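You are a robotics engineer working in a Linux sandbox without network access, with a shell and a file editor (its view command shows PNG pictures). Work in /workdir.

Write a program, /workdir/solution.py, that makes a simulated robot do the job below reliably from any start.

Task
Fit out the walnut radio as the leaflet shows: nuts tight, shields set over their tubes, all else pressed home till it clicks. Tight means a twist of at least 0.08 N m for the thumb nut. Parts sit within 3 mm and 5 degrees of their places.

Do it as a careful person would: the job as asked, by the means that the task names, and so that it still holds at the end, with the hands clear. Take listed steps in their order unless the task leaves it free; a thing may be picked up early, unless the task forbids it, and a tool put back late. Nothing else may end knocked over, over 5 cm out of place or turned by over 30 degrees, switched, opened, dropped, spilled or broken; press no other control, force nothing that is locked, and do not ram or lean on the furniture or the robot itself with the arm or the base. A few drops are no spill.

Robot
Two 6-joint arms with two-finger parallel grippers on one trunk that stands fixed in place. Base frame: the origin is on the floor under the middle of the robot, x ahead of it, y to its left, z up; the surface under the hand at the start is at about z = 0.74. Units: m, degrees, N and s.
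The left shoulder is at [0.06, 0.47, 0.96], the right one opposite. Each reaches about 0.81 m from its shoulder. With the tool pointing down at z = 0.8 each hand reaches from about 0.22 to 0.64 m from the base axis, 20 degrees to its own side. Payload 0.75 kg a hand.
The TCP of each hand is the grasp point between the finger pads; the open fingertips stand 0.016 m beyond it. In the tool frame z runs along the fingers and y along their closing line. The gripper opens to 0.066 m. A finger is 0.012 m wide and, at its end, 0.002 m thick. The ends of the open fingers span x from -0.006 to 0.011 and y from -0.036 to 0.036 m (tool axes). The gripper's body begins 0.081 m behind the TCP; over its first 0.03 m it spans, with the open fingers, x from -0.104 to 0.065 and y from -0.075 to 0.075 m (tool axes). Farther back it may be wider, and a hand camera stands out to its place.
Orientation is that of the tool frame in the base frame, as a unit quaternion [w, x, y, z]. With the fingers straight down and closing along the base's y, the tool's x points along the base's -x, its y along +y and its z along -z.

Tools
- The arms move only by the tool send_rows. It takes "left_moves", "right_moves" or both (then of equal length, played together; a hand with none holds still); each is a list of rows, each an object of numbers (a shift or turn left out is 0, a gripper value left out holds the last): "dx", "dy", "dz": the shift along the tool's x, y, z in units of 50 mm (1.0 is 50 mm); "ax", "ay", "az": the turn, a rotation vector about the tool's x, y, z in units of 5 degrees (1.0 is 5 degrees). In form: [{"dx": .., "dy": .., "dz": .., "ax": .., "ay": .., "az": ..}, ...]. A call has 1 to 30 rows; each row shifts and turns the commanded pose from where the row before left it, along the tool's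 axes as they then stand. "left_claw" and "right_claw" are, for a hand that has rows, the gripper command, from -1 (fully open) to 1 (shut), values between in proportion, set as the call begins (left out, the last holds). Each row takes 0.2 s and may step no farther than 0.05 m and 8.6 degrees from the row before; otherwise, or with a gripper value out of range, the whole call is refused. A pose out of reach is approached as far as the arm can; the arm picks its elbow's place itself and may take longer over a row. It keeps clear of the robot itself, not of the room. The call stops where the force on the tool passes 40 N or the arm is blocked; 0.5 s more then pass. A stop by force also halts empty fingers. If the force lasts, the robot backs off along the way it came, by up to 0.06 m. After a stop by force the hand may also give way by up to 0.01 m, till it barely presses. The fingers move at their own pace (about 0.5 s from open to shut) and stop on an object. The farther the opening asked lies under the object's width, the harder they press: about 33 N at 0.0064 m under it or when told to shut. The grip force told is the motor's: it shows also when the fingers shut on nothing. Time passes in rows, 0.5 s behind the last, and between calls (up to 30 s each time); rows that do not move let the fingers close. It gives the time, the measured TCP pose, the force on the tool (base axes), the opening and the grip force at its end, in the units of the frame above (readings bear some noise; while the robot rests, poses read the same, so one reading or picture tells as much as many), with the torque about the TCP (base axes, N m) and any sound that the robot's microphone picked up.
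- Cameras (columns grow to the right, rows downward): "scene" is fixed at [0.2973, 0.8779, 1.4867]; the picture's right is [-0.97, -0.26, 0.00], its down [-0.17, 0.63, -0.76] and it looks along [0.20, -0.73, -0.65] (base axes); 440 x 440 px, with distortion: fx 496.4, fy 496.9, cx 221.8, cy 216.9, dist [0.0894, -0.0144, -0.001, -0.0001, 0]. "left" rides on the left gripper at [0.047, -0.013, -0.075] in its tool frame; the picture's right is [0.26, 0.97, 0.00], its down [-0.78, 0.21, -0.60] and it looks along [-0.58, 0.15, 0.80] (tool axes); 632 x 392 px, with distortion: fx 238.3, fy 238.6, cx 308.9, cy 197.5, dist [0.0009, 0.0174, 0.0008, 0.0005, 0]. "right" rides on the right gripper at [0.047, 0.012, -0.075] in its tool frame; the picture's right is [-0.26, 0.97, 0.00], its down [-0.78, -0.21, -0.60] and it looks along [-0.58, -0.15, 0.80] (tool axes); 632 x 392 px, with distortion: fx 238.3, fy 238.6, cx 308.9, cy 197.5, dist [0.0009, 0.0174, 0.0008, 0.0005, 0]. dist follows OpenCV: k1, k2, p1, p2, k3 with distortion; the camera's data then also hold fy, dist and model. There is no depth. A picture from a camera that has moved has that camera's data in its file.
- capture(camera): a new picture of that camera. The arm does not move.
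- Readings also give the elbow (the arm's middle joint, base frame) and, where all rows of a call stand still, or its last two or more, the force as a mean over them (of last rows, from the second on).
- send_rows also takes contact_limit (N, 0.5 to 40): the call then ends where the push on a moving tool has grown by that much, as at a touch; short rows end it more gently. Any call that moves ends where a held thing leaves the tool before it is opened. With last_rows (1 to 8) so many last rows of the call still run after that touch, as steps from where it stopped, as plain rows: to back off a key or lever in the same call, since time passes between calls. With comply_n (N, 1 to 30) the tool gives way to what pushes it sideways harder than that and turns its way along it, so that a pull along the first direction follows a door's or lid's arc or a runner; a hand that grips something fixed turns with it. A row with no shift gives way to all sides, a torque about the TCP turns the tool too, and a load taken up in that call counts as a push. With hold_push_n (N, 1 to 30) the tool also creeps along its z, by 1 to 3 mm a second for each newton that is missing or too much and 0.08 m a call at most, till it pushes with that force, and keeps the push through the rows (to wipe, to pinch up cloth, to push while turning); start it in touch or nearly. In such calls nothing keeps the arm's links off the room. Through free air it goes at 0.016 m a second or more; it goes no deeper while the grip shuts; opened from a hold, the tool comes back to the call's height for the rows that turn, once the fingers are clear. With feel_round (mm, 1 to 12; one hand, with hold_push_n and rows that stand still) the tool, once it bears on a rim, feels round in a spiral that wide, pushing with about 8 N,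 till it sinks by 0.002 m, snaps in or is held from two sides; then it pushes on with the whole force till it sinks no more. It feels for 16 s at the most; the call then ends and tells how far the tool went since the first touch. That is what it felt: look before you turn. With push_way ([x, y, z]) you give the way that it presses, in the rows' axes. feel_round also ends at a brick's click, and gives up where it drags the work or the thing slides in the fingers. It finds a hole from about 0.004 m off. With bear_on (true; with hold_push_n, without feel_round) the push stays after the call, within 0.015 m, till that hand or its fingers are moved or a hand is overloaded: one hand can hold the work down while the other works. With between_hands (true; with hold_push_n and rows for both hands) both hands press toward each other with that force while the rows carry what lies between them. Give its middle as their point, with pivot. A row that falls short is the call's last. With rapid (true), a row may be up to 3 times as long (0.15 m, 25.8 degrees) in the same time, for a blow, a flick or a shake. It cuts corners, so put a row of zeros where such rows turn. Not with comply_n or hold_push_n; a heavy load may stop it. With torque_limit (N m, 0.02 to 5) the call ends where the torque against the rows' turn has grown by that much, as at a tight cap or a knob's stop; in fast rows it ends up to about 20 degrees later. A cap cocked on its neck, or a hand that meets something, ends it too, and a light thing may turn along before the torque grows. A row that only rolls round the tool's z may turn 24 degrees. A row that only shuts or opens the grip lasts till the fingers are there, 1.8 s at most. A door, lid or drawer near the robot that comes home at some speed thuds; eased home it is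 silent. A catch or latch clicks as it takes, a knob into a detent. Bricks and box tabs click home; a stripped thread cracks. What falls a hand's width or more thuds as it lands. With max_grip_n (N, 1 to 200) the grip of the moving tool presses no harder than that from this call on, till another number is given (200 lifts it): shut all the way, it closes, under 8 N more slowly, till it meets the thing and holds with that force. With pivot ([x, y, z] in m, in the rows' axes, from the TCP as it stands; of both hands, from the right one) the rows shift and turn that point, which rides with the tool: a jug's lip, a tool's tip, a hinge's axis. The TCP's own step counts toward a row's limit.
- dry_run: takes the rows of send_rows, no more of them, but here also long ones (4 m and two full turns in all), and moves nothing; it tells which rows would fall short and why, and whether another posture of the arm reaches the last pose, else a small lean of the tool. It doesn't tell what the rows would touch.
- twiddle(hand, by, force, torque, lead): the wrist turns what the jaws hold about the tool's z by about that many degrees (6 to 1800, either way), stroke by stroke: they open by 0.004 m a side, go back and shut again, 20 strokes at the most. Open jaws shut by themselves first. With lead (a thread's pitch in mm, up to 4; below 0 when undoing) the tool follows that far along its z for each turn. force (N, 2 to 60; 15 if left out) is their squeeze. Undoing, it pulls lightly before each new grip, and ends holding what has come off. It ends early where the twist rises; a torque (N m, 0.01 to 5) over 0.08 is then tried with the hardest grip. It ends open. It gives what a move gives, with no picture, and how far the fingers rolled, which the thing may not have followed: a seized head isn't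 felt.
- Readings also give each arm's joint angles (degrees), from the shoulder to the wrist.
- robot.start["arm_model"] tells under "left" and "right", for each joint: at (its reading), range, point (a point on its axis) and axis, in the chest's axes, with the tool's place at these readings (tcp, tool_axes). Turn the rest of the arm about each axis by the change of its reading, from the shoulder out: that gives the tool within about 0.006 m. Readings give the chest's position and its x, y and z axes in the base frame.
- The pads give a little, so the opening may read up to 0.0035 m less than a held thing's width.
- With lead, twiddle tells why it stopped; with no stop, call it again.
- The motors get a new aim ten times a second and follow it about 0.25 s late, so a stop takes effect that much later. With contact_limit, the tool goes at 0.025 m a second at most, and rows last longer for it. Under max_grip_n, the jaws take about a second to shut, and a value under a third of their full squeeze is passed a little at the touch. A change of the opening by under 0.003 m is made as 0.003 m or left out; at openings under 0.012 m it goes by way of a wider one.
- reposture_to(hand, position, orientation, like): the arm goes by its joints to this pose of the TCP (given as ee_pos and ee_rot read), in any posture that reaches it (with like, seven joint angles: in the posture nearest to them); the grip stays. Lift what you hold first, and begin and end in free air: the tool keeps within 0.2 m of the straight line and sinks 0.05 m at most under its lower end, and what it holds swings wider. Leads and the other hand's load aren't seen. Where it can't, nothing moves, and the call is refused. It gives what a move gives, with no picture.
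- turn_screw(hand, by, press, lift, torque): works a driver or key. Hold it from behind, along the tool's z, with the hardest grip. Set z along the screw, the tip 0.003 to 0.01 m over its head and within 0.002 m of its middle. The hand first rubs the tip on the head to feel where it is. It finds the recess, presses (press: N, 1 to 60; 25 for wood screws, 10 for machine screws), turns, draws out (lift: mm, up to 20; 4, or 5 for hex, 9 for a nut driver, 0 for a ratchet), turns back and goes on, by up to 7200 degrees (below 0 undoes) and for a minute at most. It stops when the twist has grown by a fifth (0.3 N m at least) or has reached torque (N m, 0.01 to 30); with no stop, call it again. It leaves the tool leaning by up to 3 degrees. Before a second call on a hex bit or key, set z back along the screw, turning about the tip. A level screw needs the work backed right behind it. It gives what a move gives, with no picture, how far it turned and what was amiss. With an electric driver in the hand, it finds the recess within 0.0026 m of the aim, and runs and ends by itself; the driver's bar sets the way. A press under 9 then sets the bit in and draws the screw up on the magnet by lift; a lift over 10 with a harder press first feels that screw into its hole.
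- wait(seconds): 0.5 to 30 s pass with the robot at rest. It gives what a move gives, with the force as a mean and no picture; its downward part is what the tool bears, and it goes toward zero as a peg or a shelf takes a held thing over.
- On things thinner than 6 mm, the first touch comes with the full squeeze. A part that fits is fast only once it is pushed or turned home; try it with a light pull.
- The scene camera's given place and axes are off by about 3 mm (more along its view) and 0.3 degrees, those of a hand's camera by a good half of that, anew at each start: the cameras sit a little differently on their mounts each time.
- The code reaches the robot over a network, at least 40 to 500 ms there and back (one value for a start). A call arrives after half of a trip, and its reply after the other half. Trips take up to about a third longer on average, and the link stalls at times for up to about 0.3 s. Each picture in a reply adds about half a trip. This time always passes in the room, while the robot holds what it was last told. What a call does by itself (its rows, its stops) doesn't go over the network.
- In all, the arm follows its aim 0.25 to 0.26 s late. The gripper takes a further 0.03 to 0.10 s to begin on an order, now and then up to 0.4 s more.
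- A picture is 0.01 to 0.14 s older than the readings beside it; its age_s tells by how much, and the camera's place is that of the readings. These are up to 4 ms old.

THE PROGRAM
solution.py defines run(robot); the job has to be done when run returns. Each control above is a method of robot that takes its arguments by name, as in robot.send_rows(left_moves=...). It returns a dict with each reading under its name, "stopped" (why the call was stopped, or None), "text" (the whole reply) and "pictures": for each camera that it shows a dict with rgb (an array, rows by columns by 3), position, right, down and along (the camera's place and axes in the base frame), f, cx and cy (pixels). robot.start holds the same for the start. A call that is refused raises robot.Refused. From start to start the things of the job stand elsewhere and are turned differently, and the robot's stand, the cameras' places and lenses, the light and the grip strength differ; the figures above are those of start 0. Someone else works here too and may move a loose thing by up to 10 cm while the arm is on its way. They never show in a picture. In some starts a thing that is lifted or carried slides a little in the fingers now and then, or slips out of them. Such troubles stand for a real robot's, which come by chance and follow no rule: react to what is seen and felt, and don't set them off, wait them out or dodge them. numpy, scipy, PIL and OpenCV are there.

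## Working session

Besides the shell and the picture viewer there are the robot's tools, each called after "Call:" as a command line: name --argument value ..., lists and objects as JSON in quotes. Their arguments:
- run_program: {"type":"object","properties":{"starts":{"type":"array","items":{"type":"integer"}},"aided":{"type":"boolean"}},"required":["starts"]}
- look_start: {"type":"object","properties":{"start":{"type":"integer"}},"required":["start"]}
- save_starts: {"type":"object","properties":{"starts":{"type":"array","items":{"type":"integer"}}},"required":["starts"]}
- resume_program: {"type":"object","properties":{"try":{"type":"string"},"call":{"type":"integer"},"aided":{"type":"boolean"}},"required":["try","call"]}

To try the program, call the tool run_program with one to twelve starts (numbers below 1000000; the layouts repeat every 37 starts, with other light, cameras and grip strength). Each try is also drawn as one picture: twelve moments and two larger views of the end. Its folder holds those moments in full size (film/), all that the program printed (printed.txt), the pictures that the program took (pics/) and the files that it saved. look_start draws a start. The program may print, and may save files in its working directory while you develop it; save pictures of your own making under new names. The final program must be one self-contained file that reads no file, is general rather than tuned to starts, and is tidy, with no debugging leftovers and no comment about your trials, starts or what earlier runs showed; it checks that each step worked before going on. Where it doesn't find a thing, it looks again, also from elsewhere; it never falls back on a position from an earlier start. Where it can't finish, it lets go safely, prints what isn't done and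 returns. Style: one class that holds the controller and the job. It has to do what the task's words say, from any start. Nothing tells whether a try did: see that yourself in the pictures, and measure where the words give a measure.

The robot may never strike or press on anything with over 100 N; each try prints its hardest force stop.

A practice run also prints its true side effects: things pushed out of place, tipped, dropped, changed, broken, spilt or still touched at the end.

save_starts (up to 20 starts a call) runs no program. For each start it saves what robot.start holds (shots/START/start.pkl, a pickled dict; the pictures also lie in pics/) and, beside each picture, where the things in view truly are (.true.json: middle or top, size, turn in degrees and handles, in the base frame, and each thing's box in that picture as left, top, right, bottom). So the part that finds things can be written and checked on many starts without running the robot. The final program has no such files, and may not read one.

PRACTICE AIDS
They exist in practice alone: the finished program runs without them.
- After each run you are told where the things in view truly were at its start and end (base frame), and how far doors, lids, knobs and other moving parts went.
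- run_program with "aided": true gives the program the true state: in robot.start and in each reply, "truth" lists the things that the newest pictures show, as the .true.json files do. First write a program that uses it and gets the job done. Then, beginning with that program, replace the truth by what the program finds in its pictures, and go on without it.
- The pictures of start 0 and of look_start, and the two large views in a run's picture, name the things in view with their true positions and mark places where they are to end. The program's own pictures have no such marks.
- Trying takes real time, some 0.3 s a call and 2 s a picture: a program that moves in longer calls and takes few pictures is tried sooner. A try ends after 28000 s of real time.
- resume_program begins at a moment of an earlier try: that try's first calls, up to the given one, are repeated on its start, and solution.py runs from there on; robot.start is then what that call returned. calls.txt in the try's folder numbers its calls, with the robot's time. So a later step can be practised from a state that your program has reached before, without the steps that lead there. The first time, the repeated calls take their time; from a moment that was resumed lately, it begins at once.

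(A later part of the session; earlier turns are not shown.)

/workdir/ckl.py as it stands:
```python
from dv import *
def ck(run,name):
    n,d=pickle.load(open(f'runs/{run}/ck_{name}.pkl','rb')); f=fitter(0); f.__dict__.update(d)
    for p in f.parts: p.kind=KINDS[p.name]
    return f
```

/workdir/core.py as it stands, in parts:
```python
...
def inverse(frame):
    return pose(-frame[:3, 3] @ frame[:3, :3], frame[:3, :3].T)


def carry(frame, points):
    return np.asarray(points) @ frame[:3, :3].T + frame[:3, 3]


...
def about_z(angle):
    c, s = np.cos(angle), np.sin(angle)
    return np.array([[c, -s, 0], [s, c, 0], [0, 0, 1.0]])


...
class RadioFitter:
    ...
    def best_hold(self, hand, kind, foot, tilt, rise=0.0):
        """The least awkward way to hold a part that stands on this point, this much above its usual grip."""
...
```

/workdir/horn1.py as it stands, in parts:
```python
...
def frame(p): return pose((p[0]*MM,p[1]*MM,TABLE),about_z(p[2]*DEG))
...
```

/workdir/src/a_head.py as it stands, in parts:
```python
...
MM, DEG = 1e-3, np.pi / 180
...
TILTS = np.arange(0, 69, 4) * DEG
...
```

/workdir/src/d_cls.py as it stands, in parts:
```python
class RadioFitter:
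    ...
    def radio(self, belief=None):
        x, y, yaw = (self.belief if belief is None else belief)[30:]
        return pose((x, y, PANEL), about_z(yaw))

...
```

Call:
run_program --starts '[16,18,19,1,37,39,40,44,47,51,52,53]' --aided true

```text
start 16: the program ran to its end; ended at 1869 s after 836 calls; force stops 0; side effects: none; picture: runs/037_start16/film.png
truly, at the start (base frame, m): walnut radio middle [0.54, 0.136, 0.78], turned -90.0 degrees; tube shield middle [0.623, 0.365, 0.79], turned -90.0 degrees; tube shield middle [0.672, 0.454, 0.79], turned -115.0 degrees; thumb nut middle [0.543, -0.187, 0.747], turned -65.0 degrees; thumb nut middle [0.54, -0.265, 0.747], turned -104.0 degrees; radio tube middle [0.482, 0.456, 0.791], turned -93.0 degrees; radio tube middle [0.552, 0.452, 0.791], turned -93.0 degrees; radio tube middle [0.478, 0.386, 0.791], turned -93.0 degrees; radio tube middle [0.548, 0.382, 0.791], turned -93.0 degrees; red coil middle [0.735, 0.533, 0.771], turned -105.0 degrees; green coil middle [0.385, 0.427, 0.771], turned -55.0 degrees; yellow coil middle [0.408, 0.542, 0.771], turned -109.0 degrees; tuning dial middle [0.378, -0.043, 0.752], turned -105.0 degrees; tuning dial middle [0.334, -0.162, 0.752], turned -125.0 degrees; small knob middle [0.475, -0.095, 0.752], turned -102.0 degrees; small knob middle [0.528, -0.076, 0.752], turned -92.0 degrees
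truly, at the end (base frame, m): walnut radio middle [0.54, 0.135, 0.78], turned -90.0 degrees; tube shield middle [0.606, 0.257, 0.85], turned -131.0 degrees; tube shield middle [0.607, 0.195, 0.85], turned -156.0 degrees; thumb nut middle [0.536, 0.047, 0.815], turned -3.0 degrees; thumb nut middle [0.536, -0.003, 0.815], turned -50.0 degrees; radio tube middle [0.606, 0.133, 0.845], turned -153.0 degrees; radio tube middle [0.606, 0.071, 0.845], turned -149.0 degrees; red coil middle [0.54, 0.227, 0.831], turned -152.0 degrees; green coil middle [0.54, 0.165, 0.831], turned -65.0 degrees; yellow coil middle [0.54, 0.103, 0.831], turned -173.0 degrees; tuning dial middle [0.474, 0.249, 0.813], turned -90.0 degrees; tuning dial middle [0.474, 0.174, 0.813], turned -51.0 degrees; small knob middle [0.474, 0.089, 0.813], turned -46.0 degrees; small knob middle [0.474, 0.024, 0.813], turned -98.0 degrees; horn driver middle [0.606, 0.009, 0.823], turned -104.0 degrees; horn middle [0.566, 0.01, 0.921], turned -91.0 degrees
done 17 survey v10-21 17 83s;slid v69 tube 2,-2,-0;slid v117 yellow coil 0,-3,-1;slid v156 dial 0,-1,5;slid v183 driver 2,-3,-2;miss horn;miss horn;slid v193 horn 1,1,14;miss horn;slid v194 horn -0,-0,4;slid v195 horn 0,0,-4;>> 784 pop

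start 18: the program ran to its end; ended at 1807 s after 815 calls; force stops 0; side effects: none; picture: runs/037_start18/film.png
truly, at the start (base frame, m): walnut radio middle [0.551, 0.042, 0.78], turned -86.0 degrees; tube shield middle [0.627, 0.28, 0.79], turned -102.0 degrees; tube shield middle [0.632, 0.356, 0.79], turned -114.0 degrees; thumb nut middle [0.516, -0.304, 0.747], turned -93.0 degrees; thumb nut middle [0.462, -0.34, 0.747], turned -109.0 degrees; radio tube middle [0.455, 0.335, 0.791], turned -70.0 degrees; radio tube middle [0.521, 0.36, 0.791], turned -70.0 degrees; radio tube middle [0.48, 0.27, 0.791], turned -70.0 degrees; radio tube middle [0.545, 0.294, 0.791], turned -70.0 degrees; red coil middle [0.645, 0.427, 0.771], turned -67.0 degrees; green coil middle [0.479, 0.477, 0.771], turned -68.0 degrees; yellow coil middle [0.552, 0.448, 0.771], turned -99.0 degrees; tuning dial middle [0.438, -0.2, 0.752], turned -99.0 degrees; tuning dial middle [0.401, -0.287, 0.752], turned -81.0 degrees; small knob middle [0.511, -0.169, 0.752], turned -97.0 degrees; small knob middle [0.562, -0.259, 0.752], turned -88.0 degrees
truly, at the end (base frame, m): walnut radio middle [0.555, 0.042, 0.78], turned -84.0 degrees; tube shield middle [0.614, 0.109, 0.85], turned -161.0 degrees; tube shield middle [0.608, 0.17, 0.85], turned -147.0 degrees; thumb nut middle [0.56, -0.046, 0.815], turned -115.0 degrees; thumb nut middle [0.565, -0.096, 0.815], turned -132.0 degrees; radio tube middle [0.627, -0.015, 0.845], turned -130.0 degrees; radio tube middle [0.621, 0.046, 0.845], turned -132.0 degrees; red coil middle [0.546, 0.133, 0.831], turned -83.0 degrees; green coil middle [0.552, 0.072, 0.831], turned -122.0 degrees; yellow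 coil middle [0.558, 0.01, 0.831], turned 176.0 degrees; tuning dial middle [0.485, 0.075, 0.813], turned -127.0 degrees; tuning dial middle [0.478, 0.149, 0.813], turned -113.0 degrees; small knob middle [0.5, -0.074, 0.813], turned -119.0 degrees; small knob middle [0.494, -0.01, 0.813], turned -78.0 degrees; horn driver middle [0.633, -0.076, 0.823], turned -109.0 degrees; horn middle [0.594, -0.079, 0.922], turned -86.0 degrees
done 17 survey v12-23 17 85s;miss tube;miss tube;slid v92 tube -0,-1,-4;miss yellow coil;slid v122 yellow coil -0,0,-4;miss knob

start 19: the program ran to its end; ended at 1889 s after 801 calls; force stops 0; side effects: none; picture: runs/037_start19/film.png
truly, at the start (base frame, m): walnut radio middle [0.543, 0.063, 0.78], turned -95.0 degrees; tube shield middle [0.601, 0.282, 0.79], turned -85.0 degrees; tube shield middle [0.615, 0.403, 0.79], turned -68.0 degrees; thumb nut middle [0.583, -0.315, 0.747], turned -97.0 degrees; thumb nut middle [0.532, -0.286, 0.747], turned -107.0 degrees; radio tube middle [0.431, 0.376, 0.791], turned -92.0 degrees; radio tube middle [0.501, 0.373, 0.791], turned -92.0 degrees; radio tube middle [0.429, 0.306, 0.791], turned -92.0 degrees; radio tube middle [0.498, 0.303, 0.791], turned -92.0 degrees; red coil middle [0.698, 0.347, 0.771], turned -83.0 degrees; green coil middle [0.363, 0.341, 0.771], turned -88.0 degrees; yellow coil middle [0.53, 0.474, 0.771], turned -119.0 degrees; tuning dial middle [0.354, -0.131, 0.752], turned -79.0 degrees; tuning dial middle [0.453, -0.273, 0.752], turned -89.0 degrees; small knob middle [0.618, -0.14, 0.752], turned -83.0 degrees; small knob middle [0.541, -0.161, 0.752], turned -82.0 degrees
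truly, at the end (base frame, m): walnut radio middle [0.546, 0.063, 0.78], turned -94.0 degrees; tube shield middle [0.616, 0.117, 0.85], turned -158.0 degrees; tube shield middle [0.62, 0.179, 0.85], turned -119.0 degrees; thumb nut middle [0.536, -0.025, 0.815], turned -84.0 degrees; thumb nut middle [0.533, -0.075, 0.815], turned -86.0 degrees; radio tube middle [0.608, -0.006, 0.845], turned -154.0 degrees; radio tube middle [0.612, 0.056, 0.845], turned -153.0 degrees; red coil middle [0.552, 0.154, 0.831], turned -105.0 degrees; green coil middle [0.548, 0.092, 0.831], turned -132.0 degrees; yellow coil middle [0.544, 0.031, 0.831], turned 167.0 degrees; tuning dial middle [0.488, 0.182, 0.813], turned -18.0 degrees; tuning dial middle [0.483, 0.107, 0.813], turned -106.0 degrees; small knob middle [0.473, -0.043, 0.813], turned -99.0 degrees; small knob middle [0.477, 0.022, 0.813], turned -66.0 degrees; horn driver middle [0.603, -0.067, 0.823], turned -109.0 degrees; horn middle [0.564, -0.064, 0.921], turned -95.0 degrees
done 17 survey v12-23 17 71s;slid v184 driver 0,-1,-4;slid v193 horn 0,0,-3

start 1: the program ran to its end; ended at 2300 s after 862 calls; force stops 0; side effects: none; picture: runs/037_start1/film.png
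truly, at the start (base frame, m): walnut radio middle [0.492, 0.038, 0.78], turned -90.0 degrees; tube shield middle [0.645, 0.237, 0.79], turned -79.0 degrees; tube shield middle [0.647, 0.329, 0.79], turned -114.0 degrees; thumb nut middle [0.584, -0.274, 0.747], turned -112.0 degrees; thumb nut middle [0.614, -0.345, 0.747], turned -61.0 degrees; radio tube middle [0.478, 0.321, 0.791], turned -95.0 degrees; radio tube middle [0.548, 0.316, 0.791], turned -95.0 degrees; radio tube middle [0.473, 0.251, 0.791], turned -95.0 degrees; radio tube middle [0.543, 0.246, 0.791], turned -95.0 degrees; red coil middle [0.694, 0.424, 0.771], turned -78.0 degrees; green coil middle [0.44, 0.41, 0.771], turned -85.0 degrees; yellow coil middle [0.532, 0.484, 0.771], turned -119.0 degrees; tuning dial middle [0.334, -0.133, 0.752], turned -100.0 degrees; tuning dial middle [0.37, -0.268, 0.752], turned -56.0 degrees; small knob middle [0.449, -0.169, 0.752], turned -73.0 degrees; small knob middle [0.524, -0.205, 0.752], turned -118.0 degrees
truly, at the end (base frame, m): walnut radio middle [0.492, 0.038, 0.78], turned -90.0 degrees; tube shield middle [0.559, 0.098, 0.85], turned -109.0 degrees; tube shield middle [0.557, 0.16, 0.85], turned -148.0 degrees; thumb nut middle [0.489, -0.05, 0.815], turned -101.0 degrees; thumb nut middle [0.489, -0.1, 0.815], turned -29.0 degrees; radio tube middle [0.559, -0.025, 0.845], turned -174.0 degrees; radio tube middle [0.558, 0.037, 0.845], turned -81.0 degrees; red coil middle [0.492, 0.13, 0.831], turned -97.0 degrees; green coil middle [0.492, 0.068, 0.831], turned -74.0 degrees; yellow coil middle [0.493, 0.006, 0.831], turned -152.0 degrees; tuning dial middle [0.426, 0.153, 0.813], turned -120.0 degrees; tuning dial middle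 [0.426, 0.078, 0.813], turned 27.0 degrees; small knob middle [0.427, -0.072, 0.813], turned -94.0 degrees; small knob middle [0.427, -0.007, 0.813], turned -98.0 degrees; horn driver middle [0.559, -0.086, 0.823], turned -71.0 degrees; horn middle [0.52, -0.084, 0.922], turned -93.0 degrees
done 17 survey v14-25 17 80s;miss tube;miss tube;miss tube;miss tube;TROUBLE 296 tube: it won't go into its place;set down tube;survey v69-80 17 62s;slid v188 knob 0,-0,6;miss horn;slid v215 horn -1,2,-8;slid v216 horn 1,-2,-3;stuck horn 43.8;miss horn

start 37: the program ran to its end; ended at 2002 s after 814 calls; force stops 0; side effects: none; picture: runs/037_start37/film.png
truly, at the start (base frame, m): walnut radio middle [0.551, 0.059, 0.78], turned -96.0 degrees; tube shield middle [0.687, 0.277, 0.79], turned -84.0 degrees; tube shield middle [0.665, 0.356, 0.79], turned -66.0 degrees; thumb nut middle [0.583, -0.321, 0.747], turned -116.0 degrees; thumb nut middle [0.526, -0.378, 0.747], turned -107.0 degrees; radio tube middle [0.432, 0.362, 0.791], turned -92.0 degrees; radio tube middle [0.502, 0.359, 0.791], turned -92.0 degrees; radio tube middle [0.429, 0.292, 0.791], turned -92.0 degrees; radio tube middle [0.499, 0.29, 0.791], turned -92.0 degrees; red coil middle [0.645, 0.433, 0.771], turned -85.0 degrees; green coil middle [0.424, 0.468, 0.771], turned -64.0 degrees; yellow coil middle [0.525, 0.438, 0.771], turned -63.0 degrees; tuning dial middle [0.343, -0.054, 0.752], turned -70.0 degrees; tuning dial middle [0.47, -0.2, 0.752], turned -94.0 degrees; small knob middle [0.535, -0.175, 0.752], turned -89.0 degrees; small knob middle [0.513, -0.263, 0.752], turned -75.0 degrees
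truly, at the end (base frame, m): walnut radio middle [0.552, 0.059, 0.78], turned -96.0 degrees; tube shield middle [0.631, 0.173, 0.85], turned -110.0 degrees; tube shield middle [0.625, 0.111, 0.85], turned -148.0 degrees; thumb nut middle [0.539, -0.028, 0.815], turned -72.0 degrees; thumb nut middle [0.534, -0.078, 0.815], turned -75.0 degrees; radio tube middle [0.611, -0.012, 0.845], turned -153.0 degrees; radio tube middle [0.618, 0.05, 0.845], turned -152.0 degrees; red coil middle [0.562, 0.15, 0.831], turned -113.0 degrees; green coil middle [0.555, 0.089, 0.831], turned -147.0 degrees; yellow coil middle [0.549, 0.027, 0.831], turned -146.0 degrees; tuning dial middle [0.499, 0.18, 0.813], turned -42.0 degrees; tuning dial middle [0.491, 0.106, 0.813], turned -29.0 degrees; small knob middle [0.482, 0.021, 0.813], turned -55.0 degrees; small knob middle [0.475, -0.044, 0.813], turned -54.0 degrees; horn driver middle [0.605, -0.072, 0.823], turned -34.0 degrees; horn middle [0.565, -0.068, 0.922], turned -97.0 degrees
done 17 survey v11-22 17 68s;miss shield;miss horn;slid v193 horn 1,-1,-8;miss horn;slid v194 horn 1,0,-7;miss horn;>> 775 pop

start 39: the program ran to its end; ended at 1820 s after 812 calls; force stops 0; side effects: none; picture: runs/037_start39/film.png
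truly, at the start (base frame, m): walnut radio middle [0.484, 0.035, 0.78], turned -93.0 degrees; tube shield middle [0.614, 0.275, 0.79], turned -104.0 degrees; tube shield middle [0.648, 0.364, 0.79], turned -70.0 degrees; thumb nut middle [0.596, -0.306, 0.747], turned -92.0 degrees; thumb nut middle [0.485, -0.333, 0.747], turned -95.0 degrees; radio tube middle [0.387, 0.358, 0.791], turned -103.0 degrees; radio tube middle [0.455, 0.342, 0.791], turned -103.0 degrees; radio tube middle [0.371, 0.289, 0.791], turned -103.0 degrees; radio tube middle [0.439, 0.273, 0.791], turned -103.0 degrees; red coil middle [0.564, 0.484, 0.771], turned -73.0 degrees; green coil middle [0.453, 0.477, 0.771], turned -58.0 degrees; yellow coil middle [0.545, 0.371, 0.771], turned -121.0 degrees; tuning dial middle [0.378, -0.195, 0.752], turned -76.0 degrees; tuning dial middle [0.385, -0.299, 0.752], turned -87.0 degrees; small knob middle [0.645, -0.081, 0.752], turned -84.0 degrees; small knob middle [0.467, -0.254, 0.752], turned -59.0 degrees
truly, at the end (base frame, m): walnut radio middle [0.436, 0.031, 0.78], turned -108.0 degrees; tube shield middle [0.535, 0.126, 0.85], turned -145.0 degrees; tube shield middle [0.517, 0.068, 0.85], turned -125.0 degrees; thumb nut middle [0.405, -0.052, 0.815], turned -80.0 degrees; thumb nut middle [0.389, -0.099, 0.815], turned -86.0 degrees; radio tube middle [0.479, -0.051, 0.845], turned -100.0 degrees; radio tube middle [0.498, 0.008, 0.845], turned -97.0 degrees; red coil middle [0.464, 0.118, 0.831], turned -113.0 degrees; green coil middle [0.445, 0.059, 0.831], turned -103.0 degrees; yellow coil middle [0.426, 0.0, 0.831], turned -172.0 degrees; tuning dial middle [0.408, 0.161, 0.813], turned -27.0 degrees; tuning dial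 middle [0.385, 0.089, 0.813], turned -13.0 degrees; small knob middle [0.339, -0.053, 0.813], turned -106.0 degrees; small knob middle [0.359, 0.008, 0.813], turned -50.0 degrees; horn driver middle [0.46, -0.109, 0.823], turned -50.0 degrees; horn middle [0.422, -0.095, 0.922], turned -110.0 degrees
done 17 survey v14-25 17 72s;drawn [-11.7  -4.9] -4.0;drawn [-25.8  -6. ] -8.5;drawn [-47.7  -6.9] -15.3;slid v201 horn 0,-0,-4

start 40: the program ran to its end; ended at 1843 s after 817 calls; force stops 0; side effects: none; picture: runs/037_start40/film.png
truly, at the start (base frame, m): walnut radio middle [0.565, 0.041, 0.78], turned -90.0 degrees; tube shield middle [0.557, 0.288, 0.79], turned -114.0 degrees; tube shield middle [0.632, 0.397, 0.79], turned -53.0 degrees; thumb nut middle [0.514, -0.289, 0.747], turned -106.0 degrees; thumb nut middle [0.415, -0.378, 0.747], turned -63.0 degrees; radio tube middle [0.381, 0.321, 0.791], turned -87.0 degrees; radio tube middle [0.451, 0.324, 0.791], turned -87.0 degrees; radio tube middle [0.384, 0.251, 0.791], turned -87.0 degrees; radio tube middle [0.454, 0.254, 0.791], turned -87.0 degrees; red coil middle [0.731, 0.392, 0.771], turned -59.0 degrees; green coil middle [0.413, 0.401, 0.771], turned -68.0 degrees; yellow coil middle [0.531, 0.413, 0.771], turned -82.0 degrees; tuning dial middle [0.39, -0.161, 0.752], turned -52.0 degrees; tuning dial middle [0.367, -0.26, 0.752], turned -67.0 degrees; small knob middle [0.467, -0.204, 0.752], turned -68.0 degrees; small knob middle [0.538, -0.168, 0.752], turned -83.0 degrees
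truly, at the end (base frame, m): walnut radio middle [0.568, 0.041, 0.78], turned -89.0 degrees; tube shield middle [0.631, 0.164, 0.85], turned -169.0 degrees; tube shield middle [0.634, 0.102, 0.85], turned -138.0 degrees; thumb nut middle [0.566, -0.047, 0.815], turned -129.0 degrees; thumb nut middle [0.566, -0.097, 0.815], turned -86.0 degrees; radio tube middle [0.635, -0.022, 0.845], turned -154.0 degrees; red coil middle [0.566, 0.133, 0.831], turned -71.0 degrees; green coil middle [0.567, 0.071, 0.831], turned -125.0 degrees; yellow coil middle [0.568, 0.009, 0.831], turned -162.0 degrees; tuning dial middle [0.5, 0.155, 0.813], turned 21.0 degrees; tuning dial middle [0.501, 0.08, 0.813], turned -95.0 degrees; small knob middle [0.504, -0.07, 0.813], turned -59.0 degrees; small knob middle [0.503, -0.005, 0.813], turned -83.0 degrees; horn driver middle [0.636, -0.083, 0.823], turned -95.0 degrees; horn middle [0.596, -0.083, 0.922], turned -89.0 degrees; tube block middle [0.417, 0.288, 0.748], turned -87.0 degrees
done 17 survey v11-22 17 75s;slid v61 tube -1,-2,-2;slid v70 tube 0,-3,-2;slid v71 tube 0,-3,0;slid v72 tube 1,-2,3;slid v189 horn -2,2,-1;>> 748 pop;>> 792 pop;>> 805 pop

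start 44: the program ran to its end; ended at 1769 s after 782 calls; force stops 0; side effects: none; picture: runs/037_start44/film.png
truly, at the start (base frame, m): walnut radio middle [0.478, 0.035, 0.78], turned -89.0 degrees; tube shield middle [0.597, 0.257, 0.79], turned -66.0 degrees; tube shield middle [0.625, 0.396, 0.79], turned -68.0 degrees; thumb nut middle [0.578, -0.33, 0.747], turned -109.0 degrees; thumb nut middle [0.503, -0.332, 0.747], turned -96.0 degrees; radio tube middle [0.431, 0.362, 0.791], turned -86.0 degrees; radio tube middle [0.501, 0.367, 0.791], turned -86.0 degrees; radio tube middle [0.436, 0.292, 0.791], turned -86.0 degrees; radio tube middle [0.506, 0.297, 0.791], turned -86.0 degrees; red coil middle [0.737, 0.36, 0.771], turned -119.0 degrees; green coil middle [0.356, 0.39, 0.771], turned -114.0 degrees; yellow coil middle [0.483, 0.463, 0.771], turned -78.0 degrees; tuning dial middle [0.402, -0.191, 0.752], turned -109.0 degrees; tuning dial middle [0.365, -0.283, 0.752], turned -108.0 degrees; small knob middle [0.633, -0.07, 0.752], turned -88.0 degrees; small knob middle [0.569, -0.165, 0.752], turned -70.0 degrees
truly, at the end (base frame, m): walnut radio middle [0.439, 0.033, 0.78], turned -101.0 degrees; tube shield middle [0.528, 0.138, 0.85], turned -104.0 degrees; tube shield middle [0.515, 0.078, 0.85], turned -120.0 degrees; thumb nut middle [0.408, -0.102, 0.815], turned -111.0 degrees; thumb nut middle [0.418, -0.053, 0.815], turned -81.0 degrees; radio tube middle [0.491, -0.043, 0.845], turned -83.0 degrees; radio tube middle [0.504, 0.018, 0.845], turned -148.0 degrees; red coil middle [0.458, 0.123, 0.831], turned -147.0 degrees; green coil middle [0.445, 0.062, 0.831], turned -95.0 degrees; yellow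 coil middle [0.433, 0.001, 0.831], turned -106.0 degrees; tuning dial middle [0.397, 0.158, 0.813], turned -159.0 degrees; tuning dial middle [0.383, 0.085, 0.813], turned -140.0 degrees; horn driver middle [0.479, -0.103, 0.823], turned -69.0 degrees; horn middle [0.441, -0.093, 0.922], turned -104.0 degrees; tube block middle [0.467, 0.33, 0.748], turned -86.0 degrees
done 17 survey v14-25 17 62s;miss shield;slid v102 shield 0,0,3;drawn [-23.9  -5.1] -7.7;drawn [-39.3  -3. ] -12.7

start 47: the program ran to its end; ended at 1900 s after 837 calls; force stops 0; side effects: none; picture: runs/037_start47/film.png
truly, at the start (base frame, m): walnut radio middle [0.547, 0.054, 0.78], turned -85.0 degrees; tube shield middle [0.554, 0.328, 0.79], turned -78.0 degrees; tube shield middle [0.639, 0.321, 0.79], turned -102.0 degrees; thumb nut middle [0.57, -0.273, 0.747], turned -82.0 degrees; thumb nut middle [0.578, -0.349, 0.747], turned -115.0 degrees; radio tube middle [0.396, 0.363, 0.791], turned -99.0 degrees; radio tube middle [0.465, 0.352, 0.791], turned -99.0 degrees; radio tube middle [0.384, 0.294, 0.791], turned -99.0 degrees; radio tube middle [0.453, 0.283, 0.791], turned -99.0 degrees; red coil middle [0.711, 0.323, 0.771], turned -122.0 degrees; green coil middle [0.391, 0.441, 0.771], turned -54.0 degrees; yellow coil middle [0.464, 0.453, 0.771], turned -92.0 degrees; tuning dial middle [0.373, -0.107, 0.752], turned -103.0 degrees; tuning dial middle [0.407, -0.303, 0.752], turned -65.0 degrees; small knob middle [0.443, -0.173, 0.752], turned -87.0 degrees; small knob middle [0.498, -0.178, 0.752], turned -72.0 degrees
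truly, at the end (base frame, m): walnut radio middle [0.551, 0.054, 0.78], turned -83.0 degrees; tube shield middle [0.602, 0.184, 0.85], turned -105.0 degrees; tube shield middle [0.61, 0.121, 0.85], turned -150.0 degrees; thumb nut middle [0.557, -0.034, 0.815], turned -88.0 degrees; thumb nut middle [0.563, -0.083, 0.815], turned -111.0 degrees; radio tube middle [0.624, -0.001, 0.845], turned -156.0 degrees; radio tube middle [0.616, 0.06, 0.845], turned -156.0 degrees; red coil middle [0.54, 0.146, 0.831], turned -129.0 degrees; green coil middle [0.547, 0.084, 0.831], turned -118.0 degrees; yellow coil middle [0.554, 0.023, 0.831], turned -177.0 degrees; tuning dial middle [0.471, 0.161, 0.813], turned -63.0 degrees; small knob middle [0.498, -0.063, 0.813], turned -81.0 degrees; horn driver middle [0.631, -0.062, 0.823], turned -108.0 degrees; horn middle [0.591, -0.066, 0.922], turned -84.0 degrees; tube block middle [0.422, 0.323, 0.748], turned -99.0 degrees
done 17 survey v12-23 17 76s;miss tube;>> 783 pop

start 51: the program ran to its end; ended at 2138 s after 856 calls; force stops 0; side effects: none; picture: runs/037_start51/film.png
truly, at the start (base frame, m): walnut radio middle [0.567, -0.048, 0.78], turned -94.0 degrees; tube shield middle [0.648, 0.182, 0.79], turned -82.0 degrees; tube shield middle [0.649, 0.277, 0.79], turned -58.0 degrees; thumb nut middle [0.551, -0.369, 0.747], turned -102.0 degrees; thumb nut middle [0.548, -0.437, 0.747], turned -51.0 degrees; radio tube middle [0.359, 0.244, 0.791], turned -72.0 degrees; radio tube middle [0.425, 0.265, 0.791], turned -72.0 degrees; radio tube middle [0.38, 0.177, 0.791], turned -72.0 degrees; radio tube middle [0.447, 0.199, 0.791], turned -72.0 degrees; red coil middle [0.743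, 0.277, 0.771], turned -106.0 degrees; green coil middle [0.389, 0.337, 0.771], turned -70.0 degrees; yellow coil middle [0.53, 0.355, 0.771], turned -97.0 degrees; tuning dial middle [0.444, -0.284, 0.752], turned -69.0 degrees; tuning dial middle [0.36, -0.346, 0.752], turned -102.0 degrees; small knob middle [0.579, -0.262, 0.752], turned -106.0 degrees; small knob middle [0.514, -0.313, 0.752], turned -91.0 degrees
truly, at the end (base frame, m): walnut radio middle [0.566, -0.048, 0.78], turned -94.0 degrees; tube shield middle [0.637, 0.007, 0.85], turned -140.0 degrees; tube shield middle [0.642, 0.068, 0.85], turned -105.0 degrees; thumb nut middle [0.556, -0.135, 0.815], turned -79.0 degrees; thumb nut middle [0.552, -0.185, 0.815], turned -27.0 degrees; radio tube middle [0.632, -0.055, 0.845], turned 170.0 degrees; radio tube middle [0.627, -0.117, 0.845], turned -89.0 degrees; red coil middle [0.573, 0.044, 0.831], turned -115.0 degrees; green coil middle [0.568, -0.018, 0.831], turned -137.0 degrees; yellow coil middle [0.564, -0.08, 0.831], turned -176.0 degrees; tuning dial middle [0.509, 0.072, 0.813], turned -89.0 degrees; tuning dial middle [0.503, -0.003, 0.813], turned -138.0 degrees; small knob middle [0.492, -0.153, 0.813], turned -121.0 degrees; small knob middle [0.497, -0.088, 0.813], turned -69.0 degrees; horn driver middle [0.623, -0.178, 0.823], turned -79.0 degrees; horn middle [0.583, -0.175, 0.922], turned -94.0 degrees
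done 17 survey v11-22 17 73s;set down tube;TROUBLE 417 shield: the radio isn't where it was;survey v105-116 17 64s;TROUBLE 446 shield: it doesn't show in its place;survey v119-142 17 115s;slid v149 shield -6,-7,-1;slid v150 shield 6,7,1

start 52: the program ran to its end; ended at 2282 s after 908 calls; force stops 0; side effects: none; picture: runs/037_start52/film.png
truly, at the start (base frame, m): walnut radio middle [0.545, 0.049, 0.78], turned -90.0 degrees; tube shield middle [0.587, 0.277, 0.79], turned -83.0 degrees; tube shield middle [0.669, 0.326, 0.79], turned -88.0 degrees; thumb nut middle [0.57, -0.278, 0.747], turned -66.0 degrees; thumb nut middle [0.465, -0.354, 0.747], turned -92.0 degrees; radio tube middle [0.349, 0.342, 0.791], turned -82.0 degrees; radio tube middle [0.419, 0.351, 0.791], turned -82.0 degrees; radio tube middle [0.359, 0.272, 0.791], turned -82.0 degrees; radio tube middle [0.428, 0.282, 0.791], turned -82.0 degrees; red coil middle [0.567, 0.375, 0.771], turned -89.0 degrees; green coil middle [0.508, 0.32, 0.771], turned -76.0 degrees; yellow coil middle [0.549, 0.427, 0.771], turned -89.0 degrees; tuning dial middle [0.453, -0.169, 0.752], turned -88.0 degrees; tuning dial middle [0.377, -0.211, 0.752], turned -109.0 degrees; small knob middle [0.528, -0.169, 0.752], turned -84.0 degrees; small knob middle [0.634, -0.248, 0.752], turned -104.0 degrees
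truly, at the end (base frame, m): walnut radio middle [0.547, 0.049, 0.78], turned -90.0 degrees; tube shield middle [0.613, 0.171, 0.85], turned -92.0 degrees; tube shield middle [0.613, 0.109, 0.85], turned -108.0 degrees; thumb nut middle [0.544, -0.039, 0.815], turned -30.0 degrees; thumb nut middle [0.544, -0.089, 0.815], turned -36.0 degrees; radio tube middle [0.614, -0.014, 0.845], turned -45.0 degrees; radio tube middle [0.613, 0.048, 0.845], turned -48.0 degrees; red coil middle [0.547, 0.141, 0.831], turned -112.0 degrees; green coil middle [0.547, 0.079, 0.831], turned -66.0 degrees; yellow coil middle [0.548, 0.017, 0.831], turned -96.0 degrees; tuning dial middle [0.481, 0.089, 0.813], turned -117.0 degrees; tuning dial middle [0.481, 0.164, 0.813], turned -58.0 degrees; small knob middle [0.482, 0.004, 0.813], turned -69.0 degrees; small knob middle [0.482, -0.061, 0.813], turned -81.0 degrees; horn driver middle [0.614, -0.075, 0.823], turned -64.0 degrees; horn middle [0.574, -0.075, 0.922], turned -90.0 degrees
done 17 survey v11-22 17 67s;miss nut;slid v59 tube 1,-3,-2;slid v69 tube 0,-0,-3;TROUBLE 538 dial: it isn't where it was seen;survey v142-153 17 47s;set down dial;miss dial;>> 731 stopped in row 9 (right hand): the held thing left the tool;;TROUBLE 732 driver: stopped in row 9 (right hand): the held thing left t;survey v198-209 17 32s;slid v216 driver 1,-1,-3;miss horn

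start 53: the program ran to its end; ended at 1899 s after 860 calls; force stops 0; side effects: none; picture: runs/037_start53/film.png
truly, at the start (base frame, m): walnut radio middle [0.54, 0.136, 0.78], turned -90.0 degrees; tube shield middle [0.623, 0.364, 0.79], turned -90.0 degrees; tube shield middle [0.672, 0.454, 0.79], turned -115.0 degrees; thumb nut middle [0.543, -0.187, 0.747], turned -65.0 degrees; thumb nut middle [0.54, -0.265, 0.747], turned -104.0 degrees; radio tube middle [0.482, 0.455, 0.791], turned -93.0 degrees; radio tube middle [0.552, 0.451, 0.791], turned -93.0 degrees; radio tube middle [0.478, 0.385, 0.791], turned -93.0 degrees; radio tube middle [0.548, 0.382, 0.791], turned -93.0 degrees; red coil middle [0.736, 0.533, 0.771], turned -105.0 degrees; green coil middle [0.385, 0.427, 0.771], turned -55.0 degrees; yellow coil middle [0.408, 0.542, 0.771], turned -109.0 degrees; tuning dial middle [0.378, -0.043, 0.752], turned -105.0 degrees; tuning dial middle [0.333, -0.162, 0.752], turned -125.0 degrees; small knob middle [0.475, -0.096, 0.752], turned -102.0 degrees; small knob middle [0.528, -0.076, 0.752], turned -92.0 degrees
truly, at the end (base frame, m): walnut radio middle [0.54, 0.133, 0.78], turned -90.0 degrees; tube shield middle [0.605, 0.254, 0.85], turned -131.0 degrees; tube shield middle [0.605, 0.192, 0.85], turned -157.0 degrees; thumb nut middle [0.536, 0.045, 0.815], turned -4.0 degrees; thumb nut middle [0.536, -0.005, 0.815], turned -37.0 degrees; radio tube middle [0.606, 0.131, 0.845], turned -153.0 degrees; radio tube middle [0.606, 0.069, 0.845], turned -150.0 degrees; red coil middle [0.539, 0.225, 0.831], turned -155.0 degrees; green coil middle [0.54, 0.163, 0.831], turned -65.0 degrees; yellow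 coil middle [0.54, 0.101, 0.831], turned -156.0 degrees; tuning dial middle [0.473, 0.248, 0.813], turned -75.0 degrees; tuning dial middle [0.474, 0.173, 0.813], turned -68.0 degrees; small knob middle [0.474, 0.088, 0.813], turned -47.0 degrees; horn driver middle [0.606, 0.008, 0.823], turned -94.0 degrees; horn middle [0.566, 0.007, 0.921], turned -88.0 degrees; tube block middle [0.513, 0.419, 0.748], turned -92.0 degrees
done 17 survey v10-21 17 92s;slid v116 yellow coil -1,-5,-0;miss driver;miss driver;slid v184 driver 1,-1,-4;miss horn;slid v193 horn 0,-0,-3;>> 848 pop
```

```bash
cd /workdir; cat > t26.py <<'E'
from ckl import *
c2=.136**2
def moved(f,b0,at,ang,dist):
    b=b0.copy()
    for _ in range(10):
        R=about_z(b[32]); r=R@np.r_[np.array(at)*MM,0]; v=about_z(b0[32]+np.pi+ang)[:2,0]*dist/10
        p=np.array([-r[1],r[0]]); A=np.eye(2)+np.outer(p,p)/c2; F=np.linalg.solve(A,v); b[30:32]+=F; b[32]+=p@F/c2
    return b
for run in ('037_start39','037_start44'):
    f=ck(run,'14'); b0=f.belief.copy(); part=[p for p in f.parts if p.name=='knob' and p.seat is None][0]
    print(run,carry(inverse(f.radio()),part.frame[:3,3]))
    for ang in (20,0,-20,-40,-60,-80,-100):
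        out=[]
        for dist in (.02,.035,.05,.065):
            f.belief=moved(f,b0,(-64,-110),ang*DEG,dist)
            for p in f.parts:
                if p.seat is not None: p.frame=f.radio()@p.seat
            h=min((f.best_hold('right',part.kind,part.frame[:3,3],t) for t in TILTS[5:14]),key=lambda h:h.cost); d=f.belief-b0
            out.append('%4.1f(t%.0f s%.0f) %2.0fmm %3.0fd'%(h.cost,h.tilt/DEG,h.swing/DEG,np.hypot(*d[30:32])*1e3,d[32]/DEG))
        print(ang,' | '.join(out))
E
python3 t26.py; grep -h "TAKE knob\|pads\|drawn" runs/037_start39/log.txt | tail -28 | cut -c1-120
```

```text
037_start39 [ 0.1701 -0.1053 -0.06  ]
20  inf(t20 s-90) 17mm  -3d | 22.5(t36 s15) 30mm  -5d |  8.3(t36 s0) 43mm  -6d |  2.8(t40 s0) 56mm  -8d
0 22.5(t36 s15) 14mm  -4d | 20.9(t32 s0) 25mm  -6d |  5.7(t36 s0) 36mm  -9d |  2.8(t40 s0) 47mm -11d
-20 22.5(t36 s15) 11mm  -4d | 21.5(t32 s0) 20mm  -7d |  5.5(t36 s0) 29mm -10d |  2.8(t40 s0) 38mm -13d
-40 22.5(t36 s15) 11mm  -4d | 22.5(t36 s15) 19mm  -7d |  8.3(t36 s0) 27mm -10d |  2.8(t40 s0) 35mm -14d
-60 22.5(t36 s15) 13mm  -4d | 22.5(t36 s15) 23mm  -7d | 19.2(t36 s0) 32mm  -9d |  6.2(t40 s0) 41mm -12d
-80  inf(t20 s-90) 17mm  -3d |  inf(t20 s-90) 29mm  -5d | 17.5(t36 s0) 41mm  -7d |  8.7(t36 s0) 52mm -10d
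-100  inf(t20 s-90) 19mm  -1d |  inf(t20 s-90) 33mm  -3d |  inf(t20 s-90) 47mm  -4d |  inf(t20 s-90) 61mm  -5d
037_start44 [ 0.156  -0.1065 -0.06  ]
20  inf(t20 s-90) 17mm  -3d |  inf(t20 s-90) 30mm  -5d | 21.1(t40 s15) 43mm  -6d |  7.5(t44 s15) 56mm  -8d
0  inf(t20 s-90) 14mm  -4d |  inf(t20 s-90) 25mm  -6d | 11.8(t40 s15) 36mm  -9d |  4.4(t44 s15) 47mm -11d
-20  inf(t20 s-90) 11mm  -4d |  inf(t20 s-90) 20mm  -7d | 11.9(t40 s15) 29mm -10d |  4.4(t44 s15) 38mm -13d
-40  inf(t20 s-90) 11mm  -4d |  inf(t20 s-90) 19mm  -7d | 11.9(t40 s15) 27mm -10d |  7.1(t44 s15) 35mm -14d
-60  inf(t20 s-90) 13mm  -4d |  inf(t20 s-90) 23mm  -7d | 16.9(t40 s15) 32mm  -9d | 11.9(t40 s15) 41mm -12d
-80  inf(t20 s-90) 17mm  -3d |  inf(t20 s-90) 29mm  -5d |  inf(t20 s-90) 41mm  -7d | 17.2(t52 s30) 52mm -10d
-100  inf(t20 s-90) 19mm  -1d |  inf(t20 s-90) 33mm  -3d |  inf(t20 s-90) 47mm  -4d |  inf(t20 s-90) 61mm  -5d
 211  pads [ 0.4 -0.5 18.1] F[-6 -7  1] T0.02 w17.0 g21
 213  pads [-0.3 -0.2 17.6] F[-6 -7  2] T0.04 w17.0 g20
 215  pads [-0.1 -0.2 16.1] F[-1 -2  2] T0.01 w17.0 g24
 221  pads [ 0.5 -0.4 16.9] F[-5 -6  3] T0.04 w17.0 g24
 223  pads [-0.1 -0.1 16.4] F[-6 -5  2] T-0.02 w17.0 g25
 225  pads [ 0.3 -0.1 18.5] F[-8 -7  5] T0.02 w17.0 g24
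 232  pads [-0.3 -0.4 15.2] F[10  9 -1] T-0.03 w16.6 g25
 235  pads [-1.1 -3.  17.5] F[11  9 -1] T0.07 w16.6 g22
 238  pads [-1.7 -1.6 18.3] F[11  8  0] T0.08 w17.0 g21
 596 TAKE knob right [ 468. -263.  740.] cost 0.4 tilt 8 swing 0 rise 0
 630  pads [-0.6  0.9  9.7] F[21 11  0] T0.04 w5.6 g32
 631  pads [-6.1  0.6  9.9] F[18  7  0] T0.05 w5.6 g32
 632  pads [-8.6  0.4  9.9] F[24 10 -1] T0.03 w5.6 g32
 633  pads [-18.9   1.7   9.9] F[20  7  1] T0.03 w5.6 g32
 640 ## drawn [-11.7  -4.9] -4.0
 647  pads [-1.   0.2  7.9] F[21 11  0] T0.06 w5.6 g32
 648  pads [-4.6 -0.3  8. ] F[20  9 -1] T0.01 w5.6 g32
 649  pads [-7.4 -0.2  8.2] F[21  8  0] T0.06 w5.6 g32
 650  pads [-23.3   2.7   8.2] F[16  3  1] T0.01 w5.9 g32
 657 ## drawn [-25.8  -6. ] -8.5
 663  pads [-0.6  0.3  9.6] F[15  5 -4] T-0.02 w5.6 g32
 664  pads [-1.1  0.2  9.7] F[20  8  0] T0.06 w5.6 g32
 665  pads [-6.7 -0.1  9.9] F[16  2  0] T0.04 w5.6 g32
 666  pads [-8.1  0.2  9.9] F[23  8  0] T0.05 w5.6 g32
 667  pads [-15.8   0.6  10.2] F[20  1  3] T0.05 w5.6 g32
 668  pads [-34.6   4.1   9.8] F[19  2  2] T0.06 w5.9 g32
 675 ## drawn [-47.7  -6.9] -15.3
 675 TAKE knob right [645. -86. 740.] cost 2.8 tilt 40 swing 0 rise 0
```

```bash
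cd /workdir; sed -n '/STEP 6/,/STEP 8/p' runs/037_start51/log.txt | grep -v "dq\|search" | cut -c1-200; sed -n '/STEP 2 /,/TROUBLE/p' runs/037_start1/log.txt | grep -v "dq\|search" | cut -c1-170
```

```text
 387 STEP 6 shield (68, 60) t=1137
 387 TAKE shield left [642. 187. 740.] cost 6.1 tilt 56 swing 30 rise 0
 388  anchor [ 0.7 -1.4  4.6] [  6   4 -18   1  -7  -3]
 390  v95 shield  w1.07 sc0.62 sh0.89 d[ 4.1 -3.4 -0.1] lean[-0.  0.]
 392  v96 shield  w1.07 sc0.59 sh0.86 d[-0.   0.2 -0.1] lean[-0.1 -0. ]
 395  settled in 2 [ 0.5 -0.6  1.7] [-0.1 -0.2  0.4]
 398  v97 shield HELD w1.04 sc0.59 sh0.85 d[-1.5 -0.2 -0. ] lean[ 1.3 -0.3] | w1.05 sc0.59 sh0.83 d[-1.8 -0.2 -0.1] lean[ 1.5 -0.2]
 400  v98 shield HELD w1.02 sc0.59 sh0.86 d[-0.1 -0.3 -0. ] lean[ 0.2 -0.2] | w1.04 sc0.59 sh0.89 d[ 0.2 -0.6  0. ] lean[0.1 0.1]
 400  panel v98 False 0.00 n0 tool shift [0. 0. 0.]
 402  v99 shield HELD w1.03 sc0.60 sh0.91 d[-0. -0.  0.] lean[ 0.3 -0.3] | w1.03 sc0.60 sh0.90 d[-0.  -0.1  0. ] lean[ 0.3 -0.2]
 402  panel v99 False 0.00 n0 tool shift [0. 0. 0.]
 404  v100 shield HELD w1.01 sc0.57 sh0.87 d[-0.  -0.1  0. ] lean[ 0.6 -0.5] | w1.01 sc0.57 sh0.87 d[ 0.1 -0.2  0.1] lean[ 0.5 -0.3]
 404  panel v100 False 0.00 n0 tool shift [0. 0. 0.]
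 406  v101 shield HELD w1.11 sc0.64 sh0.88 d[-0.  0. -0.] lean[-0.4 -0.1] | w1.12 sc0.64 sh0.88 d[ 0.  0. -0.] lean[-0.4 -0.1]
 406  panel v101 True 0.61 n35 tool shift [ 0.1  0.5 -0.1]
 410  settled in 4 [0.3 0.3 3.4] [ 0.6 -0.5  3.4] [-0.8 -0.8 -0.8] [-0.5  0.3 -1.2]
 411  pushed 0.1 [-2.1  0.9  7.7  0.3  0.2] F[ 8 -6 -1] T-0.06 w46.7 g31
 411 LOWER shield [0. 0.] True
 412  pushed 0.3 [-0.8  0.2 -0.2  0.2  0.1] F[-6  2  2] T-0.13 w46.7 g30
 413  v102 shield HELD w1.04 sc0.60 sh0.88 d[-0.2  0.1 -0. ] lean[0.2 0.1] | w1.05 sc0.59 sh0.88 d[-0.6  0.4 -0.1] lean[ 0.5 -0.2]
 414  pushed 2 [-1.1  0.3 -0.6  0.  -0.2] F[-8  5  4] T0.12 w46.7 g31
 417  panel v103 False 0.40 n17 tool shift [0. 0. 0.]
 417  panel v103 False 0.45 n18 tool shift [0. 0. 0.]
 417  panel v103 False 0.16 n30 tool shift [0. 0. 0.]
 417 ## TROUBLE 417 shield: the radio isn't where it was
 418  anchor [-0.9  0.1 -0.3] [0 0 0 0 0 0]
 420  panel v104 True 0.84 n411 tool shift [1.5 2.4 0. ]
 445 ## survey v105-116 17 64s
 446  panel v117 True 0.89 n289 tool shift [ 1.   0.4 -0.1]
 446  v117 shield  w0.00 sc0.00 sh0.00 d[-2. -2. -6.] lean[ 0. -0.]
 446 ## TROUBLE 446 shield: it doesn't show in its place
 447  anchor [-0.6 -0.6  0.4] [0 0 0 0 0 0]
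 449  panel v118 True 0.89 n373 tool shift [-0.3  0.5  0. ]
 499 ## survey v119-142 17 115s
 500  panel v143 True 0.81 n381 tool shift [ 0.7  0.1 -0.2]
 500  v143 shield  w0.79 sc0.35 sh0.78 d[ 2.1  0.9 -1.3] lean[ 1.3 -0.6]
 500 INSPECT shield -0.8
 501 TRUE shield [-1.  -0.2  0. ] -46.0
 501 STEP 7 shield (68, 122) t=1422
 501 TAKE shield left [645. 277. 740.] cost 4.9 tilt 44 swing 30 rise 0
 503  anchor [0. 0. 0.] [-7 14 20  4 -4 -7]
 505  v145 shield  w1.05 sc0.63 sh0.88 d[ 1.8  1.5 -0.3] lean[0.  0.2]
 507  v146 shield  w1.00 sc0.58 sh0.88 d[ 0.   0.3 -0.4] lean[0.1 0.2]
 509  settled in 1 [ 0.   0.1 -0.3]
 512  v147 shield HELD w0.99 sc0.58 sh0.84 d[-0.2 -0.2  0.2] lean[ 0.5 -0.3] | w1.00 sc0.58 sh0.85 d[-0.1 -0.2  0.2] lean[ 0.5 -0.3]
 514  v148 shield HELD w1.11 sc0.64 sh0.74 d[ 0.2  0.  -0.2] lean[ 0.2 -0.1] | w1.11 sc0.64 sh0.75 d[ 0.3 -0.  -0.2] lean[ 0.2 -0.1]
 514  panel v148 False 0.00 n0 tool shift [0. 0. 0.]
 516  v149 shield HELD w1.07 sc0.62 sh0.77 d[ 0.1 -0.  -0. ] lean[ 0.3 -0.4] | w1.25 sc0.70 sh0.85 d[ 0.4 -0.3  8.9] lean[-0.3  0. ]
 516 ## slid v149 shield -6,-7,-1
 516  panel v149 False 0.00 n0 tool shift [0. 0. 0.]
 518  v150 shield HELD w0.77 sc0.43 sh0.61 d[-0.   0.1  0.5] lean[ 0.4 -0.5] | w1.07 sc0.61 sh0.77 d[-0.3  0.3 -8.9] lean[ 0.8 -0.6]
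 518 ## slid v150 shield 6,7,1
 518  panel v150 False 0.00 n0 tool shift [0. 0. 0.]
 520  v151 shield HELD w1.08 sc0.63 sh0.78 d[0.1 0.  0.1] lean[-0.4  0.3] | w1.09 sc0.63 sh0.79 d[0.2 0.  0.1] lean[-0.4  0.4]
 520  panel v151 False 0.24 n4 tool shift [0. 0. 0.]
 523  settled in 3 [0.3 0.6 2.8] [-0.6  1.1 -1.6] [-0.3 -0.3  1.1]
 524  pushed 0.1 [ 0.1  0.4 11.5 -0.4 -0.1] F[ 7 -5  0] T0.00 w46.6 g31
 524 LOWER shield [0. 0.] True
 525  pushed 0.3 [ 0.5 -0.8  0.1 -0.3  0.3] F[ 0 -1  3] T-0.01 w46.6 g31
 526  v152 shield HELD w1.08 sc0.63 sh0.77 d[-0. -0. -0.] lean[-0.2  0.3] | w1.08 sc0.63 sh0.77 d[-0.1  0.  -0. ] lean[-0.1  0.2]
 527  pushed 2 [ 1.  -1.1 -0.8 -0.5  0.3] F[-2  1  5] T0.01 w46.6 g31
 530  panel v153 False 0.47 n9 tool shift [0. 0. 0.]
 530  v153 shield  w1.16 sc0.68 sh0.87 d[ 1.6  0.1 -0.7] lean[-0.1  0. ]
 530 INSPECT shield -0.2
 531 TRUE shield [-0.3 -1.   0. ] -11.0
 531 STEP 8 yellow coil (2, -32) t=1510
 243 STEP 2 tube (68, -64) t=883
 243 TAKE tube left [477. 244. 746.] cost 4.6 tilt 40 swing 45 rise 0
 245  anchor [0. 0. 0.] [ -8  10  -5  -2  17 -14]
 247  v58 tube  w0.85 sc0.52 sh0.66 d[-4.1  4.7  0.1] lean[-0.2 -0.1]
 249  v59 tube  w0.82 sc0.54 sh0.58 d[ 1.   0.9 -1.2] lean[-0.3 -0.3]
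 253  settled in 3 [-0.4  1.3 -0.6] [-2.3 -0.6 -1.3] [ 0.2  0.1 -0.5]
 256  v60 tube HELD w1.15 sc0.72 sh0.78 d[ 1.9 -0.5  0.9] lean[-1.9 -0. ] | w1.15 sc0.72 sh0.77 d[ 1.9 -0.5  0.9] lean[-1.9 -0. ]
 258  v61 tube HELD w0.94 sc0.61 sh0.68 d[ 0.  -0.1 -0.1] lean[ 0.  -0.1] | w0.94 sc0.61 sh0.69 d[ 0.1 -0.1 -0.2] lean[ 0.  -0.2]
 258  panel v61 True 0.65 n52 tool shift [-1.  -0.2 -0.5]
 260  v62 tube HELD w0.92 sc0.57 sh0.74 d[-0.2  0.1  0. ] lean[ 0.1 -0.2] | w0.92 sc0.57 sh0.76 d[-0.3  0.2  0. ] lean[ 0.1 -0.2]
 260  panel v62 True 0.65 n79 tool shift [-0.   0.  -0.1]
 262  v63 tube HELD w0.93 sc0.57 sh0.74 d[-0.1  0.  -0. ] lean[ 0.1 -0.1] | w0.93 sc0.57 sh0.73 d[-0.1  0.1 -0. ] lean[ 0.1 -0.1]
 262  panel v63 True 0.64 n84 tool shift [-0.  -0.  -0.1]
 263  settled in 1 [-0.4  0.2  1.8]
 264  pushed 0.1 [ 0.4 -0.1 14.8 -0.2  0.8] F[ 8 -9  3] T0.03 w35.0 g31
 265  pushed 0.1 [-0.2  1.3 14.8 -0.5  0.4] F[-5  7  2] T0.00 w35.0 g31
 265 LOWER tube [0. 0.] False
 265 ## miss tube
 267  v64 tube HELD w0.70 sc0.48 sh0.42 d[-0.2  0.2  0.2] lean[ 0.  -0.3] | w0.95 sc0.62 sh0.73 d[-2.4  2.4  0.2] lean[ 1.8 -2.1]
 267  panel v64 True 0.71 n87 tool shift [-0.   0.1  0. ]
 272  settled in 5 [-1.   1.1 -2.9] [-1.2  0.2 -2. ] [-2.3  0.9 -2.5] [ 0.3 -1.   0.4] [ 0.8  0.  -0.3]
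 273  pushed 0.1 [ 0.5 -0.3 14.7 -0.4  0.1] F[ 8 -8  2] T0.03 w35.0 g31
 274  pushed 0.1 [ 0.2  0.  14.7 -0.3  0.5] F[-5  5  3] T-0.03 w35.0 g32
 274 LOWER tube [0. 0.] False
 274 ## miss tube
 276  v65 tube HELD w0.71 sc0.47 sh0.47 d[-0.3  0.4  0.2] lean[-0.  -0.3] | w1.00 sc0.63 sh0.73 d[-2.1  2.2  0.3] lean[ 1.8 -2.1]
 276  panel v65 True 0.64 n74 tool shift [0. 0. 0.]
 283  settled in 7 [ 0.   0.3 -2.8] [-0.4  0.7 -2.7] [-0.6  1.6 -2.6] [-0.8 -0.7  1.4] [-0.3  1.3 -2.1] [-1.3  0.1 -1.1] [-0.5 -0.4  0. ]
 284  pushed 0.1 [-0.2  1.1 15.  -0.2  0.3] F[ 8 -9 -1] T0.02 w35.0 g31
 285  pushed 0.1 [ 0.5  2.8 15.2 -0.5  0.2] F[-8  7  2] T0.00 w35.0 g31
 285 LOWER tube [-1.2  0. ] False
 285 ## miss tube
 287  v66 tube HELD w0.81 sc0.52 sh0.54 d[-0.1  0.4  0.2] lean[-0.4 -0.1] | w0.98 sc0.61 sh0.70 d[-2.1  2.2  0.2] lean[ 1.6 -2. ]
 287  panel v66 True 0.67 n72 tool shift [ 0. -0. -0.]
 292  settled in 5 [ 0.6  0.6 -4.2] [-0.   1.2 -4.2] [-0.3  0.9 -3.4] [-0.2 -0.1 -2.7] [-0.9  0.1  0.2]
 293  pushed 0.1 [ 1.8 -0.9 17.3 -0.4  0.3] F[ 2 -2  2] T0.01 w35.0 g31
 294  pushed 0.1 [ 0.5  0.7 13.9 -0.2  0.1] F[-4  4  0] T0.00 w34.8 g31
 294 LOWER tube [1.2 0. ] False
 294 ## miss tube
 296 ## TROUBLE 296 tube: it won't go into its place
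```

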